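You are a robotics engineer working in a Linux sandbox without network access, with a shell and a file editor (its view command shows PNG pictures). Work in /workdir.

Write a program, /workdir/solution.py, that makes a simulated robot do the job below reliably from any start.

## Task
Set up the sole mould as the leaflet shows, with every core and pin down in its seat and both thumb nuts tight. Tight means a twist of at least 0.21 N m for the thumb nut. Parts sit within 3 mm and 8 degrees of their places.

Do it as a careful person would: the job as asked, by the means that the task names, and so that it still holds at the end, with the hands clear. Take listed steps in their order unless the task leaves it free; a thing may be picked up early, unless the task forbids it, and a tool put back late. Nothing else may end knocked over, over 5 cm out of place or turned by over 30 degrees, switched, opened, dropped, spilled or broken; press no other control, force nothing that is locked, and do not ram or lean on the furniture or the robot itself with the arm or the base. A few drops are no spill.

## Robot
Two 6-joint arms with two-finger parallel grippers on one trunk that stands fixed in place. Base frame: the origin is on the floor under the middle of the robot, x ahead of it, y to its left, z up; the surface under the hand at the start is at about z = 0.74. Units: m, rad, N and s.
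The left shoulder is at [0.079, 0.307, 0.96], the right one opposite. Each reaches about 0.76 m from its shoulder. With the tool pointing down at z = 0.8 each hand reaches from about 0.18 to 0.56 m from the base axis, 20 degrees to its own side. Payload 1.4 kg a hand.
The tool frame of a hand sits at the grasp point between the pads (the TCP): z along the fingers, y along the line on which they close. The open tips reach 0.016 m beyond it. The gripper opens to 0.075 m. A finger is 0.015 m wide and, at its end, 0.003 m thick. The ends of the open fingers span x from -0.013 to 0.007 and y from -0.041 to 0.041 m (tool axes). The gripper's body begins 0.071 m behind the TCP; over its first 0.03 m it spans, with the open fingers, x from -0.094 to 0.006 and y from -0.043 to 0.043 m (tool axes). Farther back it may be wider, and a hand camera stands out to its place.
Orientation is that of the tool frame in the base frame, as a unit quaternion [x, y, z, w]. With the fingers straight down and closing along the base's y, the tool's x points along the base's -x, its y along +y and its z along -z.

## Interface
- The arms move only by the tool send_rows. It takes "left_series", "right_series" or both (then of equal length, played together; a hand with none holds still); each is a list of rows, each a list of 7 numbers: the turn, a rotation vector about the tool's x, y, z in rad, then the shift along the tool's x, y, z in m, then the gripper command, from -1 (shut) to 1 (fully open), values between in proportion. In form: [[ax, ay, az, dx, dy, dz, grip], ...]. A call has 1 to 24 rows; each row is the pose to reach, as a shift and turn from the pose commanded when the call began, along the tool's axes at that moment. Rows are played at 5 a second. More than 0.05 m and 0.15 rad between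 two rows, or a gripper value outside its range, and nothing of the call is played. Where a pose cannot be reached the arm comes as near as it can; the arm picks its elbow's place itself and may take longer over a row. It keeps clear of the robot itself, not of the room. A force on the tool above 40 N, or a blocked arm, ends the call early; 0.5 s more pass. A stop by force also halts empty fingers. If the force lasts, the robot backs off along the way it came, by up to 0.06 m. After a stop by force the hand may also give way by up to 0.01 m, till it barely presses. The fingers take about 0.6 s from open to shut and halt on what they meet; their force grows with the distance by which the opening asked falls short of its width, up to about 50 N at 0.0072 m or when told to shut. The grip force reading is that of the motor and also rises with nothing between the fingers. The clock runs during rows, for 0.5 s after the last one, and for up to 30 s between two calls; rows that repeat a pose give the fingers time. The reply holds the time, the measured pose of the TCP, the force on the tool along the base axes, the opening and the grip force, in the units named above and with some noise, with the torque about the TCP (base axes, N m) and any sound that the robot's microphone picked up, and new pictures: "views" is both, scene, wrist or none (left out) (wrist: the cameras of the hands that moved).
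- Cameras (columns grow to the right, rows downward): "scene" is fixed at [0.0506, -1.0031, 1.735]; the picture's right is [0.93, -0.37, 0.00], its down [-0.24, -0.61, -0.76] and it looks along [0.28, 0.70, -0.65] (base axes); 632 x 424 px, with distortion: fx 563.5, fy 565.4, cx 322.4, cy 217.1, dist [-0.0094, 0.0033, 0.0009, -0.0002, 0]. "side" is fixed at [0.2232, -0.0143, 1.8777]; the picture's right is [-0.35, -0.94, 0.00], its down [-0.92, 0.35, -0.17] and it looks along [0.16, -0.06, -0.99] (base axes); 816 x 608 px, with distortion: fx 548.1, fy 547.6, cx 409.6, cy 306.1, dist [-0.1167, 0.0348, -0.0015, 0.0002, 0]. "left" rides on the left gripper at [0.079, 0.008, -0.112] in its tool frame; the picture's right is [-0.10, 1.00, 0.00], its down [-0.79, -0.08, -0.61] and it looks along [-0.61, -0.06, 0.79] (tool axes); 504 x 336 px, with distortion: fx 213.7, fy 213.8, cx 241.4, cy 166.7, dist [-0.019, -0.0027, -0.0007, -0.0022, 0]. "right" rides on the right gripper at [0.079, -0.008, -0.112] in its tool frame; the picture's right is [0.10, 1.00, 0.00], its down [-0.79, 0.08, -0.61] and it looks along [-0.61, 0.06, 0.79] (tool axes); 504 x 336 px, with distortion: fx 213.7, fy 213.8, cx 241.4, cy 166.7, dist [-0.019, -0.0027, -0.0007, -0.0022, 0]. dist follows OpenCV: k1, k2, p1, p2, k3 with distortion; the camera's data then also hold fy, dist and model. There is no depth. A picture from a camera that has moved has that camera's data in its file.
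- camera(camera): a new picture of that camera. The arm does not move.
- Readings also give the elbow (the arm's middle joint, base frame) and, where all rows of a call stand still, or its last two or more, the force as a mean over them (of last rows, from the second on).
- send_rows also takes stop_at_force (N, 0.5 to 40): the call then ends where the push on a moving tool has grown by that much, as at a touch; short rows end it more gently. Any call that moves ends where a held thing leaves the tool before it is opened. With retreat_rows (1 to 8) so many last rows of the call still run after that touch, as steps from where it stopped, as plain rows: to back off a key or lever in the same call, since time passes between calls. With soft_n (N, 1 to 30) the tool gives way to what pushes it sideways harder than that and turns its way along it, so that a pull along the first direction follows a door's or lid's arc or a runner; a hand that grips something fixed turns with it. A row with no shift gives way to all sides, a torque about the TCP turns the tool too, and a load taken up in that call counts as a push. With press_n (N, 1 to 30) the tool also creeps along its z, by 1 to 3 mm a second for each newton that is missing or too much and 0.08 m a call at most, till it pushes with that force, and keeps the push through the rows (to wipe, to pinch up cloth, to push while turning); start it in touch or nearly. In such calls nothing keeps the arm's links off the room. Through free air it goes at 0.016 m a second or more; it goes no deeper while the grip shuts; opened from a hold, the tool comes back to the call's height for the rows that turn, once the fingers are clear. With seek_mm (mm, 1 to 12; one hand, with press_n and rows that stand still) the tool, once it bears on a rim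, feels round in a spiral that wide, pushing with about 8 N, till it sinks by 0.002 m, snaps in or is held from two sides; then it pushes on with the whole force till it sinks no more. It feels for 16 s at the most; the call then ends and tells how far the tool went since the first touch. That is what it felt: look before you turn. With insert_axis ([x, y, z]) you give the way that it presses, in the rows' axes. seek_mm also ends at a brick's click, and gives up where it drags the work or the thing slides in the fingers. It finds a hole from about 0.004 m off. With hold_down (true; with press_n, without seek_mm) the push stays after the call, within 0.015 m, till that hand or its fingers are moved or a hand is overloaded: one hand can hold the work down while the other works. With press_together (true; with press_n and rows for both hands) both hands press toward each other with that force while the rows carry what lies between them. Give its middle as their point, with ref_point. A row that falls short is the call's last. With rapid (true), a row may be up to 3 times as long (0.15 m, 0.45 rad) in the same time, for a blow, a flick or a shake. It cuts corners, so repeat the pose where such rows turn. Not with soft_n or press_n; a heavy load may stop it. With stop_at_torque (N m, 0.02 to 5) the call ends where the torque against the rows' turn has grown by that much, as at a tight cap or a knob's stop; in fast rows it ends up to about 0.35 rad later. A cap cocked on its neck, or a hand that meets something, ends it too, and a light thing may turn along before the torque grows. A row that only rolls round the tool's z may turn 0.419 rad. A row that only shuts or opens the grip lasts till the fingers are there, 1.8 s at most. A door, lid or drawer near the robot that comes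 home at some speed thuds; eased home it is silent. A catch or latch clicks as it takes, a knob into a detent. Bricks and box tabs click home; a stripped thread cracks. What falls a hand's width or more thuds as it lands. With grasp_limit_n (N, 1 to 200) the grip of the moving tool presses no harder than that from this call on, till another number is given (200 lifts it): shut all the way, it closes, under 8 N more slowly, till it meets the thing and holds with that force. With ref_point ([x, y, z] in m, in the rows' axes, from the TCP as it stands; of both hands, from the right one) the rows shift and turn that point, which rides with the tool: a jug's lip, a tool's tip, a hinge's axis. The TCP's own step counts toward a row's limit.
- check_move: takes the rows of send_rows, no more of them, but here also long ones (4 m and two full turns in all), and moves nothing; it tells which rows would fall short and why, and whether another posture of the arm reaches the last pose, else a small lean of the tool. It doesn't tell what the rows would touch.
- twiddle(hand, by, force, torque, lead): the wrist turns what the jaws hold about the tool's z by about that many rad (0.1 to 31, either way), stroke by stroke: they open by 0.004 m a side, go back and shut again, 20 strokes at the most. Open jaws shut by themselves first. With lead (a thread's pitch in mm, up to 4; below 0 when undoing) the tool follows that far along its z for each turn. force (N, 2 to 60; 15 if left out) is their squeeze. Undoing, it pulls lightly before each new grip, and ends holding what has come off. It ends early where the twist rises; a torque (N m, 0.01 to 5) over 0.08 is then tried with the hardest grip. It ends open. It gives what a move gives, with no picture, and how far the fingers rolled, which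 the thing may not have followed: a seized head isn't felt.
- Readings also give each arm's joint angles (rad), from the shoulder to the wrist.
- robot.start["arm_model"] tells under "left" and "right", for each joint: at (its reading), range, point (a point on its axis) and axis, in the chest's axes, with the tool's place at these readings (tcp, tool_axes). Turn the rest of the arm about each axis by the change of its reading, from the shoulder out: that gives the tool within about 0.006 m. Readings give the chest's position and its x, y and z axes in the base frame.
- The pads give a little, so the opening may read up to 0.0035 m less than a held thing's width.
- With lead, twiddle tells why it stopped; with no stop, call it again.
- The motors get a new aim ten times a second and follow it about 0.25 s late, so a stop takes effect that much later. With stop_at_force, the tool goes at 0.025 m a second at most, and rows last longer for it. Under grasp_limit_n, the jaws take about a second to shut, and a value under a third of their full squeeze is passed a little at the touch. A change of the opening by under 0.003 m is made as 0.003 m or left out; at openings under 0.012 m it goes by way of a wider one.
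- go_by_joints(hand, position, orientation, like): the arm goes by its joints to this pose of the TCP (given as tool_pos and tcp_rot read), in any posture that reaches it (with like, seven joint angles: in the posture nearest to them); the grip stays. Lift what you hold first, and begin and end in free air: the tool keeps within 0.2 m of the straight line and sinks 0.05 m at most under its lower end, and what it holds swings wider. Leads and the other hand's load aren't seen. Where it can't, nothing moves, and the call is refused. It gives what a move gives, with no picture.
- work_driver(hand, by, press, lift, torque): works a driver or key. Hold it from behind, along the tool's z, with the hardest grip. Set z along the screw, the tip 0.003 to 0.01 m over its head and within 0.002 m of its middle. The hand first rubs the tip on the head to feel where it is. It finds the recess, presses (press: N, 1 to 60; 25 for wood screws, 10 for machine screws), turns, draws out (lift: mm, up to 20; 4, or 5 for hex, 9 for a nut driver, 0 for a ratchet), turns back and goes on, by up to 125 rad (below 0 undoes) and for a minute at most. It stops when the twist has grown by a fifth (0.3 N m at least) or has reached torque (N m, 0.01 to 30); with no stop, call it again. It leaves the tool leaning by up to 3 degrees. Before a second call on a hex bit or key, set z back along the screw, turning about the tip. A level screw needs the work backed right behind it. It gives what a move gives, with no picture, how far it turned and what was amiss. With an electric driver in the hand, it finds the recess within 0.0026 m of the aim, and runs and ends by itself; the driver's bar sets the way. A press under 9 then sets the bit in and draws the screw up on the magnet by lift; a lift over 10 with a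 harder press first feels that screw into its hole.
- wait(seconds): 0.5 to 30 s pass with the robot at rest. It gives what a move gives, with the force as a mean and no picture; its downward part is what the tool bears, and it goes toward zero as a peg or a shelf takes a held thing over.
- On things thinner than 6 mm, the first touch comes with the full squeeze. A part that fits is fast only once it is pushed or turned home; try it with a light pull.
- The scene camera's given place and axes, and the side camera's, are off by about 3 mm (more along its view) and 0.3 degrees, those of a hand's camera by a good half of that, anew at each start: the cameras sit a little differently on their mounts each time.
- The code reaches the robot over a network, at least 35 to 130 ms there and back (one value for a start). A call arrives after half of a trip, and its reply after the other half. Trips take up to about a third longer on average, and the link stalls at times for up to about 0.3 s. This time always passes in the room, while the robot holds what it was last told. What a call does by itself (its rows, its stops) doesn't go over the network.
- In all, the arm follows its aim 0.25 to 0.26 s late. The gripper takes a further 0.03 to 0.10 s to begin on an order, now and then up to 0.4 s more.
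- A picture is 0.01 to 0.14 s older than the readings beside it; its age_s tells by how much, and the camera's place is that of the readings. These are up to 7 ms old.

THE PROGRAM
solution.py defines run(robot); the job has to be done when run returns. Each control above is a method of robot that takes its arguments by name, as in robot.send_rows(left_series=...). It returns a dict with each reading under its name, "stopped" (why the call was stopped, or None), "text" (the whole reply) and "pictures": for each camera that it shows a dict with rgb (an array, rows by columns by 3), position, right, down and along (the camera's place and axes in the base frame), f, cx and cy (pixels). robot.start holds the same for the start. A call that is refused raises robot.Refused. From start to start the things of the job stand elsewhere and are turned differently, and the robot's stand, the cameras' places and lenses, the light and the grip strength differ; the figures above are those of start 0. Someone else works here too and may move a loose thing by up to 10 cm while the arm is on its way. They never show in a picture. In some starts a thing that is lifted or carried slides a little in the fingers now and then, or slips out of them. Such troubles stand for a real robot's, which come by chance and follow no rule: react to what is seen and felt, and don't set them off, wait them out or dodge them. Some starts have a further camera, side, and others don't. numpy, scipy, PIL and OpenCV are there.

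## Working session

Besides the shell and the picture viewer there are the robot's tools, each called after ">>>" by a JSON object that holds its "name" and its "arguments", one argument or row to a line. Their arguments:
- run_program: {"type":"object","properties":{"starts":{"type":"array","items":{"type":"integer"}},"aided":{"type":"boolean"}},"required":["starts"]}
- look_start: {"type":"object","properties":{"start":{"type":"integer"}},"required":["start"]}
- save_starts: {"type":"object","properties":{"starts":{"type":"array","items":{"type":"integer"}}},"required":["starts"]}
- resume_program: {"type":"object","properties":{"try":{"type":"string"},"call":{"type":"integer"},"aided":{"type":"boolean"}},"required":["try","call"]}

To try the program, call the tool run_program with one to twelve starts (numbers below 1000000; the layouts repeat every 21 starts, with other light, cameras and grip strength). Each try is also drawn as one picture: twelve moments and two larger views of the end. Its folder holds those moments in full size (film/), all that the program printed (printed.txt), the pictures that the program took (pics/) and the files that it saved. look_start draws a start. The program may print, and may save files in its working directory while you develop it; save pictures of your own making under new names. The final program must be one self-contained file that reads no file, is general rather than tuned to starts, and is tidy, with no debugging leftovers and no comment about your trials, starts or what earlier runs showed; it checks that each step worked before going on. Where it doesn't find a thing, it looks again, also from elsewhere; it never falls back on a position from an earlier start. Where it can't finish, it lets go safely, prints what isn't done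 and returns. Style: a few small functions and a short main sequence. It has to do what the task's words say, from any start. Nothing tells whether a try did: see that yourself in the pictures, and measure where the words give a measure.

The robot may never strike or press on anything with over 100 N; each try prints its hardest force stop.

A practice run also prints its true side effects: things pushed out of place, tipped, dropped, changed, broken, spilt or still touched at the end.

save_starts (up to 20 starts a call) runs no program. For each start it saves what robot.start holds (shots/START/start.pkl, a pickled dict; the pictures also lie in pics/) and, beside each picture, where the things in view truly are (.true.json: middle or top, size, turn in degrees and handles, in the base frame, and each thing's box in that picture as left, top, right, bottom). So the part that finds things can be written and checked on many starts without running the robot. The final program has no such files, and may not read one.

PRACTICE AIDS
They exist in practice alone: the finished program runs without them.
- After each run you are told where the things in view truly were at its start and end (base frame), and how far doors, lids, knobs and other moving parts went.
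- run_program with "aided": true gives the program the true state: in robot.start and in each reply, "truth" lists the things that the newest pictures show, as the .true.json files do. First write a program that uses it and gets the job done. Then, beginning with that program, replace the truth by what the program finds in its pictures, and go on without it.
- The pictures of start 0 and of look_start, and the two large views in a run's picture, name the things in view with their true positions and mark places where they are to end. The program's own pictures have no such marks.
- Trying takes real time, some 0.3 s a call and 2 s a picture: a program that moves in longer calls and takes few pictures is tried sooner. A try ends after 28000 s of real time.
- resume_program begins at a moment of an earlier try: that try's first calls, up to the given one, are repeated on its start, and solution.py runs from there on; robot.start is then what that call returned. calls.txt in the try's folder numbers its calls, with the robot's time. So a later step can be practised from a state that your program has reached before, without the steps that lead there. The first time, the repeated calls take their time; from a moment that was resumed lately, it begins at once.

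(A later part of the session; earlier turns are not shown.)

```bash
cd /workdir && cat src/vision.py; cat exp/exam.py; sed -n 1,200p dev.py
```

```text
# ---------------------------------------------------------------- pictures

CELL = 0.0025
GRID = np.stack(np.meshgrid(0.12 + np.arange(336) * CELL, -0.72 + np.arange(576) * CELL, indexing="ij"), -1)


class View:
    """A picture with its lens, the pose of its camera and the pixels that the hand blocks."""

    def __init__(self, picture):
        self.rgb = cv2.GaussianBlur(np.float32(picture["rgb"]), (0, 0), 0.6)
        self.soft = cv2.GaussianBlur(self.rgb, (0, 0), 1.5)
        self.f = np.array([picture["f"], picture.get("fy", picture["f"])])
        self.c = np.array([picture["cx"], picture["cy"]])
        self.dist = np.array(picture.get("dist", np.zeros(5)), float)
        axes = np.array([picture["right"], picture["down"], picture["along"]]).T
        self.T = pose(picture["position"], Rotation.from_matrix(axes).as_matrix())
        self.blocked = np.zeros(self.rgb.shape[:2], np.uint8)

    def project(self, points):
        local = apply(inv(self.T), points)
        depth = np.maximum(local[..., 2], np.linalg.norm(local[..., :2], axis=-1) / 2 + 1e-6)
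        x, y = local[..., 0] / depth, local[..., 1] / depth
        r2 = x * x + y * y
        k1, k2, p1, p2, k3 = self.dist
        radial = 1 + r2 * (k1 + r2 * (k2 + r2 * k3))
        u = x * radial + 2 * p1 * x * y + p2 * (r2 + 2 * x * x)
        v = y * radial + p1 * (r2 + 2 * y * y) + 2 * p2 * x * y
        return np.stack([u, v], -1) * self.f + self.c

    def cover(self, layers, T):
        """The pixels that a part covers."""
        mask = np.zeros_like(self.blocked)
        for layer in layers:
            for z in np.linspace(layer.bottom, layer.top, 9 * (layer.top > layer.bottom)):
                polygons = [np.int32(self.project(apply(T, lifted(line, z))) * 8) for line in layer.outlines]
                cv2.fillPoly(mask, polygons, 1, shift=3)
        return mask

    def edges(self, layers, T, floor=0.0):
        """The edges of a part that this view would show, in the base frame."""
        found = []
        for layer in layers:
            if layer.ink != UNSEEN:
                edges = layer.contour(T, self.T[:3, 3])
                edges, others = edges[edges[:, 2] > floor], [other for other in layers if other is not layer]
                if layer.rim_only(T):
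                    others = [other for other in others if (other.upper(T) - layer.upper(T)) * T[2, 2] > 0]
                found.append(self.outside(edges, self.cover(others, T)) if others else edges)
        return np.vstack(found)

    def outside(self, edges, cover):
        """The edges that aren't hidden; the cover tells for each pixel up to which height they are."""
        return edges[lookup(cover, self.project(edges[:, :3]), 0) < edges[:, 2]]


def lookup(image, pixels, outside=1):
    u, v = np.rint(pixels[..., 0]).astype(int), np.rint(pixels[..., 1]).astype(int)
    inside = (u >= 3) & (v >= 3) & (u < image.shape[1] - 3) & (v < image.shape[0] - 3)
    return np.where(inside, image[v * inside, u * inside], outside)


def grown(mask, pixels):
    return cv2.dilate(mask, cv2.getStructuringElement(cv2.MORPH_ELLIPSE, (2 * pixels + 1,) * 2))


def edge_pixels(view, edges):
    """Pixel, outward normal and length in pixels of each edge."""
    at = view.project(edges[:, :3])
    step = (view.project(edges[:, :3] + edges[:, 3:6] * 0.1) - at) * 10
    length = np.linalg.norm(step, axis=1) + 1e-9
    normal = step[:, ::-1] * [1, -1] / length[:, None]
    out = view.project(edges[:, :3] + edges[:, 6:9] * 1e-4) - at
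    return at, normal * np.sign((normal * out).sum(1))[:, None], np.minimum(length, 4)


def find_edges(view, at, normal, ink, reach):
    """Offset along each normal to where the ink falls off most, and how clear that edge is."""
    offsets = np.arange(-reach - 1.5, reach + 1.6, 0.5)
    line = np.float32(at[:, None] + normal[:, None] * offsets[:, None])
    colours = cv2.remap(view.rgb, line, None, cv2.INTER_CUBIC, borderMode=cv2.BORDER_REPLICATE)
    level = (colours * ink[:, None]).sum(2)
    fall = level[:, :-4] - level[:, 4:]
    clear = fall / (colours.mean(2)[:, 2:-2] + 25)
    peak = (fall[:, 1:-1] >= fall[:, :-2]) & (fall[:, 1:-1] > fall[:, 2:]) & (lookup(view.blocked, line[:, 3:-3]) == 0)
    offsets, clear = offsets[3:-3], np.where(peak, clear[:, 1:-1], 0)
    best = np.argmax(clear / (1 + (offsets / reach) ** 2), 1)
    rows = np.arange(len(at))
    a, b, c = (fall[rows, best + k] for k in range(3))
    shift = np.clip(0.25 * (a - c) / np.minimum(a - 2 * b + c, -1e-6), -0.25, 0.25)
    return offsets[best] + shift, np.clip((clear[rows, best] - 0.03) / 0.09, 0, 1)


@dataclass
class Fit:
    """How edges have to move to lie on a picture."""
    motion: np.ndarray      # shift and turn about the centre of the fit
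    info: np.ndarray        # how firmly the picture tells that motion
    share: float = 0.0      # the part of the edges in view that matches
    length: float = 0.0     # pixels of edge in view


def fit_edges(view, edges, centre, spread, reaches=(6, 4, 3, 2, 2), guess=None):
    """Moves the edges onto the picture. The columns of spread are the motions to be expected."""
    x = np.r_[np.zeros(spread.shape[1]) if guess is None else guess, 0]
    fit = Fit(np.zeros(6), np.zeros((6, 6)))
    for reach in reaches:
        now = moved(edges, twist(spread @ x[:-1], centre))
        now = now[lookup(view.blocked, view.project(now[:, :3])) == 0]
        if len(now) < 5:
            return Fit(np.zeros(6), np.zeros((6, 6)))
        at, normal, size = edge_pixels(view, now)
        offset, clear = find_edges(view, at, normal, now[:, 9:], reach)
        slope = ((view.project(now[:, :3] + np.eye(3)[:, None] * 1e-5) - at) * normal).sum(2).T * 1e5
        blur = np.full(len(at), 0.25)  # the last unknown: all edges seem to lie a little farther out or in
        J = np.c_[slope, np.cross(now[:, :3] - centre, slope), blur]
        A, dx = np.c_[J[:, :6] @ spread, blur], 0 * x
        for width in (reach, reach / 2, reach / 4):
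            weight = size * clear / (1 + ((offset - A @ dx) / width) ** 2) ** 2
            dx = np.linalg.solve(A.T * weight @ A + np.eye(len(x)), A.T @ (weight * offset) - x)
        x[:-1] += dx[:-1]
        match = (clear > 0.2) / (1 + (offset - A @ dx) ** 4 / 0.4)
        H = J.T * weight @ J
        info = H[:6, :6] - np.outer(H[6, :6], H[6, :6]) / (H[6, 6] + 1)
        fit = Fit(spread @ x[:-1], info, size @ match / size.sum(), size.sum())
    return fit


def search_edges(view, edges, centre, spread, tries=4000):
    """Like fit_edges, from farther off: many motions are scored and the best ones refined."""
    at, normal, _ = edge_pixels(view, edges)
    near = np.flatnonzero(np.all(np.abs(at - view.c) < view.c + 20, 1))
    if len(near) < 5:
        return Fit(np.zeros(6), np.zeros((6, 6)))
    near = near[::len(near) // 150 + 1]
    guesses = np.random.default_rng(0).uniform(-2, 2, (tries, spread.shape[1]))
    motions = guesses @ spread.T
    points = np.einsum("kij,nj->kni", Rotation.from_rotvec(motions[:, 3:]).as_matrix(), edges[near, :3] - centre)
    at = view.project(points + centre + motions[:, None, :3])
    inner, outer = (cv2.remap(view.soft, np.float32(at + k * normal[near]), None, cv2.INTER_LINEAR) for k in (-2, 2))
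    fall = ((inner - outer) * edges[near, 9:]).sum(2) / ((inner + outer).mean(2) / 2 + 25)
    score = (np.clip(fall, -0.05, 0.15) * (lookup(view.blocked, at) == 0)).sum(1)
    fits = [fit_edges(view, edges, centre, spread, guess=guesses[k]) for k in np.argsort(-score)[:max(tries // 500, 1)]]
    return max(fits, key=lambda fit: fit.share ** 2 * fit.length)


def laid_flat(view, z):
    """The colour that a picture shows at a height over each cell of the table, and the cells that it shows."""
    at = view.project(np.dstack([GRID, np.full(GRID.shape[:2], z)]))
    colours = cv2.GaussianBlur(cv2.remap(view.rgb, np.float32(at), None, cv2.INTER_LINEAR), (0, 0), 1.0)
    return colours, grown(np.uint8(lookup(view.blocked, at)), 2) == 0


def shows_table(view):
    colours = laid_flat(view, TABLE)[0]
    return colours[..., 1] > 1.12 * colours[..., 0] + 3


def ink_slopes(view, ink, z):
    """For each cell the way that an ink falls off, as a complex number."""
    colours, shown = laid_flat(view, z)
    dx, dy = np.gradient(colours @ np.float32(ink))
    slope = -(dx + 1j * dy) / (colours.mean(2) + 25) * shown
    return np.complex64(slope / (np.abs(slope) + 0.04))


def likely_poses(view, layers, z, allowed, count=5):
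    """The poses, over the whole table, at which the outline of a part that stands at this height shows best."""
    edges = np.vstack([moved(layer.rim, flat(z=z + layer.top)) for layer in layers])
    inks = {tuple(ink) for ink in edges[:, 9:]} - {UNSEEN}
    spectra = {ink: fft.fft2(ink_slopes(view, ink, np.median(edges[:, 2]))) for ink in inks}
    place = edges[:, 0] + 1j * edges[:, 1]
    out = (edges[:, 6] + 1j * edges[:, 7]) * np.linalg.norm(edges[:, 3:6], axis=1)
    yaws = np.linspace(0, 2 * np.pi, 4 * int(np.abs(place).max() / CELL / 2 + 3), endpoint=False)
    scores = []
    for turn in np.exp(1j * yaws):
        cells = np.rint(place * turn / CELL)
        total = 0
        for ink, spectrum in spectra.items():
            pattern, own = np.zeros_like(spectrum), np.all(edges[:, 9:] == ink, 1)
            np.add.at(pattern, (cells[own].real.astype(int), cells[own].imag.astype(int)), out[own] * turn)
            total = total + spectrum * fft.fft2(pattern).conj()
        scores.append(fft.ifft2(total).real * allowed)
    scores, poses = np.array(scores), []
    for _ in range(count):
        k, i, j = np.unravel_index(np.argmax(scores), scores.shape)
        poses.append(flat(*GRID[i, j], z, yaws[k]))
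        alike = np.cos(yaws - yaws[k]) > (0.8 if np.ptp(np.abs(place[:16])) > 1e-4 else -2)
        scores[alike, max(i - 5, 0):i + 6, max(j - 5, 0):j + 6] = 0
    return poses


def settle(view, kind, T, floor, shifts=()):
    """The pose near T at which a part shows best, and how well. Its height may be off by one of the shifts."""
    spread, found = np.diag([0.0006, 0.0006, 0.0015, 0.012, 0.012, 0.01]), []
    for shift in (0, *shifts):
        start = pose(UP * shift) @ T
        fit = fit_edges(view, view.edges(kind.layers, start, floor), start[:3, 3], spread, (3, 2, 2))
        found.append((twist(fit.motion, start[:3, 3]) @ start, fit.share - 0.2 * (shift != 0)))
    return max(found, key=lambda match: match[1])


def triangulate(views, layers, T):
    """The pose near T, at any height and leaning any way, at which a part fits several pictures."""
    spread = np.diag(np.repeat([0.006, 0.25], 3))
    for reach in (8, 8, 6, 6, 4, 4, 3, 2):
        fits = [fit_edges(view, view.edges(layers, T), T[:3, 3], spread, (reach,)) for view in views]
        info = sum(fit.info for fit in fits) + np.linalg.inv(spread) ** 2
        T = twist(np.linalg.solve(info, sum(fit.info @ fit.motion for fit in fits)), T[:3, 3]) @ T
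    return T


def number_turn(view, T):
    """How far the number on a stamp is turned from that at a pose; 0 where the picture doesn't show it."""
    face = np.array([(x, y, 0) for x, y in product(range(-70, 70, 5), repeat=2) if np.hypot(x, y) < 68])
    shifts, turns = lifted(list(product(range(-28, 29, 4), repeat=2)), 0), np.arange(-180, 180) * DEG
    at = view.project(apply(T, (shifts[:, None] + face) / 10000 + UP * STAMP.layers[0].top))
    seen = cv2.remap(view.rgb[..., 0], np.float32(at), None, cv2.INTER_CUBIC)
    strokes = cv2.polylines(np.ones((160, 160)), [line + 80 for line in NUMBER], False, 0, 8)
    drawn = lookup(cv2.GaussianBlur(strokes, (0, 0), 7.5), np.array([face @ rot(UP * turn) for turn in turns]) + 80)
    shading = np.linalg.qr(np.c_[face[:, :2], np.vander((face ** 2).sum(1), 3)])[0]
    seen, drawn = (unit(grey - grey @ shading @ shading.T) for grey in (seen, drawn))
    scores = (seen @ drawn.T).max(0)
    note("number", turn=turns[np.argmax(scores)] / DEG, score=scores.max())  # dev
    return turns[np.argmax(scores)] * (scores.max() > 0.78)


FINGER = np.array([[-45.5, 0, -45], [-17.7, 0, 0.4], [-4.45, 0, 15.1], [5.9, 0, 15.25], [6.95, 2.3, 14.75],
                   [7.1, 7.1, -12.55], [7.35, 21.95, -49], [7, 27, -64], [-60, 27, -75], [-70, 0, -75]]) / 1000


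def finger_edges(opening):
    """The edges of the fingers that their own camera shows, in the tool frame."""
    rows = []
    for side in (1, -1):
        corners = (FINGER + [0, opening / 2, 0]) * [1, side, 1]
        outward = [[0, -side, 0]] * 3 + [UP] + [[0, side, 0]] * 2
        for a, b, out, count in zip(corners, corners[1:], outward, (12, 6, 3, 2, 10, 16)):
            rows += [np.r_[a + (b - a) * (k + 0.5) / count, (b - a) / count, out, DARK] for k in range(count)]
    return np.array(rows)


def hand_mask(view, tool, opening):
    """The pixels that a hand covers in its own camera."""
    mask = np.zeros_like(view.blocked)
    finger = FINGER + [0, opening / 2, 0]
    body = np.array([[0.007, opening / 2 + 0.027, -0.06], [0, 0.05, -0.073], [-0.06, 0.06, -0.075], [0, 0.05, -0.11]])
    pieces = finger[1:6], finger[[0, 1, 5, 6, 7, 8, 9]], np.vstack([body, body * [1, -1, 1]])
    for points, side in product(pieces, (1, -1)):
        pixels = view.project(apply(tool, points * [1, side, 1]))
        cv2.fillConvexPoly(mask, cv2.convexHull(np.int32(np.rint(pixels))), 1)
    return grown(mask, 2)


def true_mount(view, given, opening):
    """Where a camera truly sits on its hand, from the fingers in its picture."""
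    view.T = given
    view.blocked[int(0.69 * len(view.blocked)):] = 1
    spread = np.diag(np.repeat([0.002, 0.003], 3))
    fit = fit_edges(view, finger_edges(opening), given[:3, 3], spread, (14, 10, 6, 3, 2, 2))
    return inv(twist(fit.motion, given[:3, 3])) @ given if fit.share > 0.4 else given
"""replays examine on the recorded views"""
exec(open('dev.py').read())
EV=pickle.load(open('exp/events'+os.environ.get('EVS','')+'.pkl','rb'))
def world_at(e):
    w=World(Fake(e['start']));g=e['looks'][-1]
    for t in w.things: t.parent,t.local=None,g['things'].get(t.name)
    part=next(t for t in w.parts if t.name==e['name']);part.handled=True;return w,part
def replay(i):
    global views_of,note
    e=EV[i];w,part=world_at(e);V=[view_of(g) for g in e['looks']];V=[v for i,v in enumerate(V) if all(np.abs(difference(v.T,u.T)).max()>0.04 for u in V[:i])];views_of=lambda *a:V;O=[]
    def note(n,**k):
        if n=='option': O.append(k)
    t=time.time();spot,agreed=examine(w,part,None,[s for s in (part.hole,w.seats[w.parts.index(part)]) if s and s.known]);part.local=spot and spot.T
    out=f"{i} {e['run']} {e['c']} {KEY(e['name'])} "
    def near(T): 
        p=apply(T,MID[KEY(part.name)]);o=min(e['truth'],key=lambda o:np.linalg.norm(o['centre']-p),default=None)
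        return (np.linalg.norm(o['centre']-p)*1000,o['tilt']) if o else (999,0)
    if part.known:
        d,tl=near(part.T);mine=np.arccos(np.clip(part.T[2,2],-1,1))/DEG;s,fr,ln=next((o['scores'],o['free'],o['lengths']*1000) for o in O if np.allclose(o['T'],part.T,atol=1e-6))
        out+=f"{'lead' if not agreed else 'ok ' if d<7 and abs(tl-mine)<15 else 'BAD'} d{d:.0f} t{mine:.0f}/{tl} {np.median(s):.2f} ev{(s+0.1)@ln:.0f}{' FREE'*(fr>0)}"
    else: out+='NONE'
    return out+f" false {max([np.median(o['scores']) for o in O if near(o['T'])[0]>20],default=-9):.2f} {time.time()-t:.0f}s"
def main(sel):
    from multiprocessing import Pool
    cv2.setNumThreads(1)
    for r in Pool(2).imap(replay,[i for i,e in enumerate(EV) if any(s in e['name'] or s==str(i) for s in sel)]): print(r,flush=True)

def show(idx,name='a',true=False):
    global views_of
    ims=[]
    for i in idx:
        e=EV[i];w,part=world_at(e);V=[view_of(g) for g in e['looks']];views_of=lambda *a:V
        spot,agreed=examine(w,part,None,[s for s in (part.hole,w.seats[w.parts.index(part)]) if s and s.known])[:2]
        print(i,xyz(spot.T),agreed)
        row=[crop(g,part.name,40,spot.T,240,True) for g in e['looks']]
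        ims+=row+[0*row[0]]*(3-len(row))
    save(name,grid(ims,6))
if __name__=='__main__' and len(sys.argv)>1: main(sys.argv[1:])
import sys,os,glob,json,pickle,time
sys.path.insert(0,'/workdir')
from util import *
for _f in ('kin','log','shapes','vision','world','arm','plan','job'):
    if os.path.exists(f'/workdir/src/{_f}.py'): exec(compile(open(f'/workdir/src/{_f}.py').read(),f'src/{_f}.py','exec'))
np.set_printoptions(suppress=True,linewidth=200,precision=4)
def raw(v): return np.clip(v.rgb,0,255).astype(np.uint8)
def ortho(v,T,xr,yr,res):
    xs=np.arange(xr[0],xr[1],res);ys=np.arange(yr[1],yr[0],-res)
    X,Y=np.meshgrid(xs,ys)
    uv=v.project(apply(T,np.stack([X,Y,0*X],-1))).astype(np.float32)
    return cv2.remap(raw(v),uv[...,0],uv[...,1],cv2.INTER_CUBIC)
def save(name,im,k=1):
    if k!=1: im=cv2.resize(im,None,fx=k,fy=k,interpolation=cv2.INTER_CUBIC if k>1 else cv2.INTER_AREA)
    cv2.imwrite(f'/workdir/v/{name}.png',im[...,::-1] if im.ndim==3 else im)
def grid(ims,n):
    ims=list(ims)
    while len(ims)%n: ims.append(np.zeros_like(ims[0]))
    return np.vstack([np.hstack(ims[i:i+n]) for i in range(0,len(ims),n)])
def load(run):
    f=open(sorted(glob.glob(f'/workdir/runs/{run}/log.pkl')+glob.glob(f'/workdir/runs/{run}*/log.pkl'),key=len)[0],'rb');L=[]
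    while True:
        try: L.append(pickle.load(f))
        except Exception: return L
gam=lambda im,g=0.6:(255*(im/255.)**g).astype(np.uint8)
def draw(v,E,k=3,g=0.7,col=(255,0,0),im=None):
    if im is None: im=cv2.resize(gam(raw(v),g),None,fx=k,fy=k,interpolation=cv2.INTER_CUBIC)
    at=v.project(E[:,:3]);at=at[lookup(v.blocked,at)==0]
    for u in np.rint((at+0.5)*k-0.5).astype(int):
        if 0<=u[0]<im.shape[1] and 0<=u[1]<im.shape[0]: im[u[1]:u[1]+1+(k>3),u[0]:u[0]+1+(k>3)]=col
    return im
class Fake:
    def __init__(s,st): s.start=st
def true_world(s):
    w=World(Fake(start(s)));w.put(w.plate,flat(0.579,-0.05,TABLE,-np.pi/2));tr=truth(s)
    key=lambda n:'heel' if 'heel' in n else 'nut' if 'nut' in n else n.replace('mould ','')
    for t in w.things[1:]:
        if t.parent is None:
            for o in tr:
                if key(o['name'])==key(t.name): w.put(t,flat(*o['centre'][:2],TABLE,o['yaw']*DEG));tr.remove(o);break
    return w
def lean_of(H): return np.arctan2(-H[2,0],-H[2,2])/DEG
def fmt(x,k=1000,d=1): return '['+' '.join(f'{v*k:.{d}f}' for v in x)+']'
def xyz(T): return fmt(T[:3,3])+f' yaw {np.arctan2(T[1,0],T[0,0])/DEG:.0f} tilt {np.arccos(np.clip(T[2,2],-1,1))/DEG:.1f}'
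def story(run,a=0,b=10**9,kinds=None,L=None):
    for n,g,r,c in L or load(run):
        if not a<=c<=b: continue
        if r and r.get('stopped'): print(c,'STOPPED',r['stopped'])
        if r and n!='start':
            for k in r:
                if 'sound' in k or 'heard' in k: print(c,k,r[k])
        if kinds and n not in kinds.split(): continue
        if n=='learn': print(c,n,g['thing'],f"sur {g['surprise']:.0f} sh {g['share']:.2f} len {g['length']:.0f}",fmt(g['motion']))
        elif n=='state': print(c,n,g['hand'][0],fmt(g['tool'][:3,3]),'q',fmt(g['q'],1000,0),'lag',fmt(g['aim']-g['rest'],1000,0),f"{g['opening']*1000:.1f}")
        elif n=='plan': print(c,n,g['thing'],g['hand'],f"lean {lean_of(g['hold']):.0f} head {g['grip'][2]/DEG:.0f} cost {g['cost']:.1f}",g['final'])
        elif n=='look': print(c,n,g['hand'],g['seen'])
        elif r is None and n!='send':
            print(c,n,*[f'{k}='+(xyz(v) if getattr(v,'shape',0)==(4,4) else fmt(v) if isinstance(v,np.ndarray) else f'{v:.3g}' if isinstance(v,float) else str(v)) for k,v in g.items() if k not in('weighted','q','hand','held')])
KINDS={t.name:t.kind for t in list_seats(None,None)};KINDS.update({'plate':PLATE,'pin rack':RACK})
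def looks(run,L=None):
    out={};pic=None
    for n,g,r,c in L or load(run):
        if n=='camera': pic=r['pictures'][g['camera']];tr=r.get('truth')
        if n=='look': out[c]=dict(g,pic=pic,truth=tr,c=c)
    return out
def view_of(g):
    v=View(g['pic']);v.T=g['cam'];v.blocked=hand_mask(v,g['tool'],g['opening']);return v
def overlay(g,k=2,crop=None,lines=True,gm=0.7):
    v=view_of(g);im=cv2.resize(gam(g['pic']['rgb'],gm),None,fx=k,fy=k,interpolation=cv2.INTER_CUBIC)
    if lines:
        for n,T in g['things'].items(): draw(v,v.edges(KINDS[n].layers,T),k,im=im,col=(0,255,255) if n==g['held'] else (255,0,0))
    if crop: im=np.ascontiguousarray(im[crop[1]*k:crop[3]*k,crop[0]*k:crop[2]*k])
    cv2.putText(im,str(g['c']),(3,16),0,0.6,(255,255,0),2);return im
KEY=lambda n:next(k for k in ['heel','left toe','right toe','stamp','strap','bush','left ring','right ring','nut','rack','plate',''] if k in n.replace('mould ',''))
MID={'heel':(0,-0.0005,.0105),'left toe':(0,0,.0095),'right toe':(0,0,.0095),'stamp':(0,0,.0145),'strap':(0,0,.015),'bush':(0,0,.014),'left ring':(0,-0.0018,.009),'right ring':(0,-0.0018,.009),'nut':(0,0,.0075),'rack':(0,0,0.01)}
def true_of(g,name,T=None):
    T=g['things'][name] if T is None else T;p=apply(flat(0.579,-0.05,TABLE,-np.pi/2)@inv(g['things']['plate'])@T,MID[KEY(name)]);C=[o for o in g['truth'] or [] if KEY(o['name'])==KEY(name) and 'centre' in o]
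    if C:
        o=min(C,key=lambda o:np.linalg.norm(o['centre']-p));return o,np.array(o['centre'])-p
    return None,None
def heldstory(run,L=None,a=0,b=10**9):
    last=None;LK=looks(run,L)
    for c,g in LK.items():
        if g['held'] and a<=c<=b:
            o,d=true_of(g,g['held']);T=g['things'][g['held']]
            if g['held']!=last: print();print(g['held'],end=': ');prev=None
            last=g['held']
            if o is None: print(c,'none',end=' | ');continue
            cur=np.r_[d*1000,(o['tilt']-np.arccos(min(1,T[2,2]))/DEG)/1.5]
            if prev is None or np.abs(cur-prev).max()>1.3: print(c,fmt(d),f"t{o['tilt']:.0f}/{np.arccos(min(1,T[2,2]))/DEG:.0f}",end=' | ');prev=cur
    print()
def slides(run,L=None,thr=1.5):
    """true in-hand change from the first picture after the grasp"""
    L=L or load(run);LK=looks(run,L);took=[(c,g) for n,g,r,c in L if n=='took']
    for c0,t in took:
        out=[];prev=None
        for c,g in LK.items():
            if c<c0: continue
            if c>c0 and g['held']!=t['thing']: break
            if g['q'][2]<-0.98: continue
            T=g['tool']@t['local'];o,d=true_of(g,t['thing'],T)
            if o is None or np.linalg.norm(d)>0.03: continue
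            dy=(o['yaw']-yaw_of(T)/DEG+180)%360-180
            cur=np.r_[d*1000,(o['tilt']-np.arccos(min(1,T[2,2]))/DEG)/1.5]
            if prev is None or np.abs(cur-prev).max()>thr: out.append(f"{c} z{T[2,3]*1000:.0f} {fmt(d,1000,0)} t{o['tilt']:.0f}/{np.arccos(min(1,T[2,2]))/DEG:.0f}");prev=cur
        print(KEY(t['thing']),' | '.join(out[:6]))
def troubles(pat,extra='slid'):
    for d in sorted(glob.glob(f'/workdir/runs/{pat}_start*'),key=lambda d:int(d.split('start')[-1].split('_')[0])):
        L=load(d.split('/')[-1]);out=[];last=None
        for n,g,r,c in L:
            t=None
            if r and n!='start' and r.get('heard'): t=f"<{r['heard']}>"
            if n=='trouble': t=f"{KEY(g['thing'])}: {g['text'].split('): ')[-1][:28]}"
            if n=='slid' and 'slid' in extra: t=f"SLID {KEY(g['thing'])} {g['near']:.2f}>{g['far']:.2f} {fmt(g['by'],1000,0)}"
            if t: out.append(f'{c}' if t==last else f'| {c} {t}');last=t
        print(d.split('/')[-1],*out)
def runs_of(pat): return [d.split('/')[-1] for d in sorted(glob.glob(f'/workdir/runs/{pat}_start*'),key=lambda d:int(d.split('start')[-1].split('_')[0]))]
def entries(pat):
    """per part: pushes of each entry"""
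    for run in runs_of(pat):
        out='';n_trim=0
        for n,g,r,c in load(run):
            if n=='took': out+=' '+KEY(g['thing']).split()[-1][:2]+':';n_trim=0
            if n=='trim': n_trim+=1
            if n=='lowered': out+=f'({n_trim})';n_trim=0
            if n=='pushed': out+='p'
        print(run,out,c)
def recov(pat,only=None,w=1500):
    for run in runs_of(pat) or [pat]:
        L=load(run);out='';tr=None;last=None;things=None
        for n,g,r,c in L:
            if n=='camera' and g['camera'] in SIDE: tr=r.get('truth')
            if n=='look': things=g['things']
            t=None
            if n=='trouble': t=g['text'].split('): ')[-1].replace('it is ','').replace('the hand ','')[:16];t=('\n  '+KEY(g['thing'])+' ' if t=='dropped' else '')+t
            if n=='found':
                o,d=true_of(dict(things=things,truth=tr),g['thing'],g['T']) if tr else (None,None)
                t=f"FOUND {g['spot'] or ''} t{np.arccos(np.clip(g['T'][2,2],-1,1))/DEG:.0f}"+(f"/{o['tilt']} {fmt(d,1000,0)}" if o else '')
            if n=='plan': t=f"plan {g['hand'][0]}{np.arctan2(-g['hold'][2,0],-g['hold'][2,2])/DEG:.0f}{'F' if g['final'] else ''}"
            if n in('took','lowered','drag'): t=n[:3]
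            if t and t!=last: out+=f'|{c} {t}'
            last=t or last
        if only is None: print(run,out[:w]);continue
        for l in out.split('\n'):
            if any(k in l[:14] for k in only.split()): print(run[-7:],l[:w])
def crop(g,name,w=50,T=None,size=300,lines=False,gm=0.8):
    v=view_of(g);T=g['things'][name] if T is None else T;u=v.project(apply(T,UP*0.015)).astype(int);k=size//(2*w)
    im=cv2.resize(gam(g['pic']['rgb'],gm),None,fx=k,fy=k,interpolation=cv2.INTER_CUBIC)
    if lines: draw(v,v.edges(KINDS[name].layers,T),k,im=im)
    u=np.clip(u,0,[503,335])*k;im=cv2.copyMakeBorder(im,w*k,w*k,w*k,w*k,0)[u[1]:u[1]+2*w*k,u[0]:u[0]+2*w*k]
    im=cv2.resize(im,(size,size));cv2.putText(im,str(g['c']),(3,16),0,0.6,(255,255,0),2);return im
def world_of(L,g):
    w=World(Fake(L[0][2]))
    for t in w.things:
        T=g['things'].get(t.name)
        if t.hole and T is not None and 'pin rack' in g['things'] and abs(T[2,3]-0.746)<1e-6: continue
        t.parent,t.local=None,T
    return w
def found_world(run,c):
    L=load(run);LK=looks(run,L);w=world_of(L,LK[max(k for k in LK if k<=c)])
    g=next(g for n,g,r,k in L if n=='found' and k==c);p=next(t for t in w.parts if t.name==g['thing']);w.put(p,g['T']);p.handled=True
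    return w,p,LK
def marked(g,key,at=None,k=1):
    im=overlay(g,k,lines=False);M=g['things']['plate']@inv(flat(0.579,-0.05,TABLE,-np.pi/2))
    for o in g['truth'] or []:
        if 'centre' in o and KEY(o['name'])==key and (at is None or np.hypot(*np.subtract(o['centre'][:2],at))<0.01):
            u=view_of(g).project(apply(M,o['centre']))*k;cv2.circle(im,tuple(np.int32(u).tolist()),25*k,(255,0,0),1);cv2.putText(im,str(o['tilt']),tuple((np.int32(u)+22).tolist()),0,0.4,(255,0,0),1)
    return im
```

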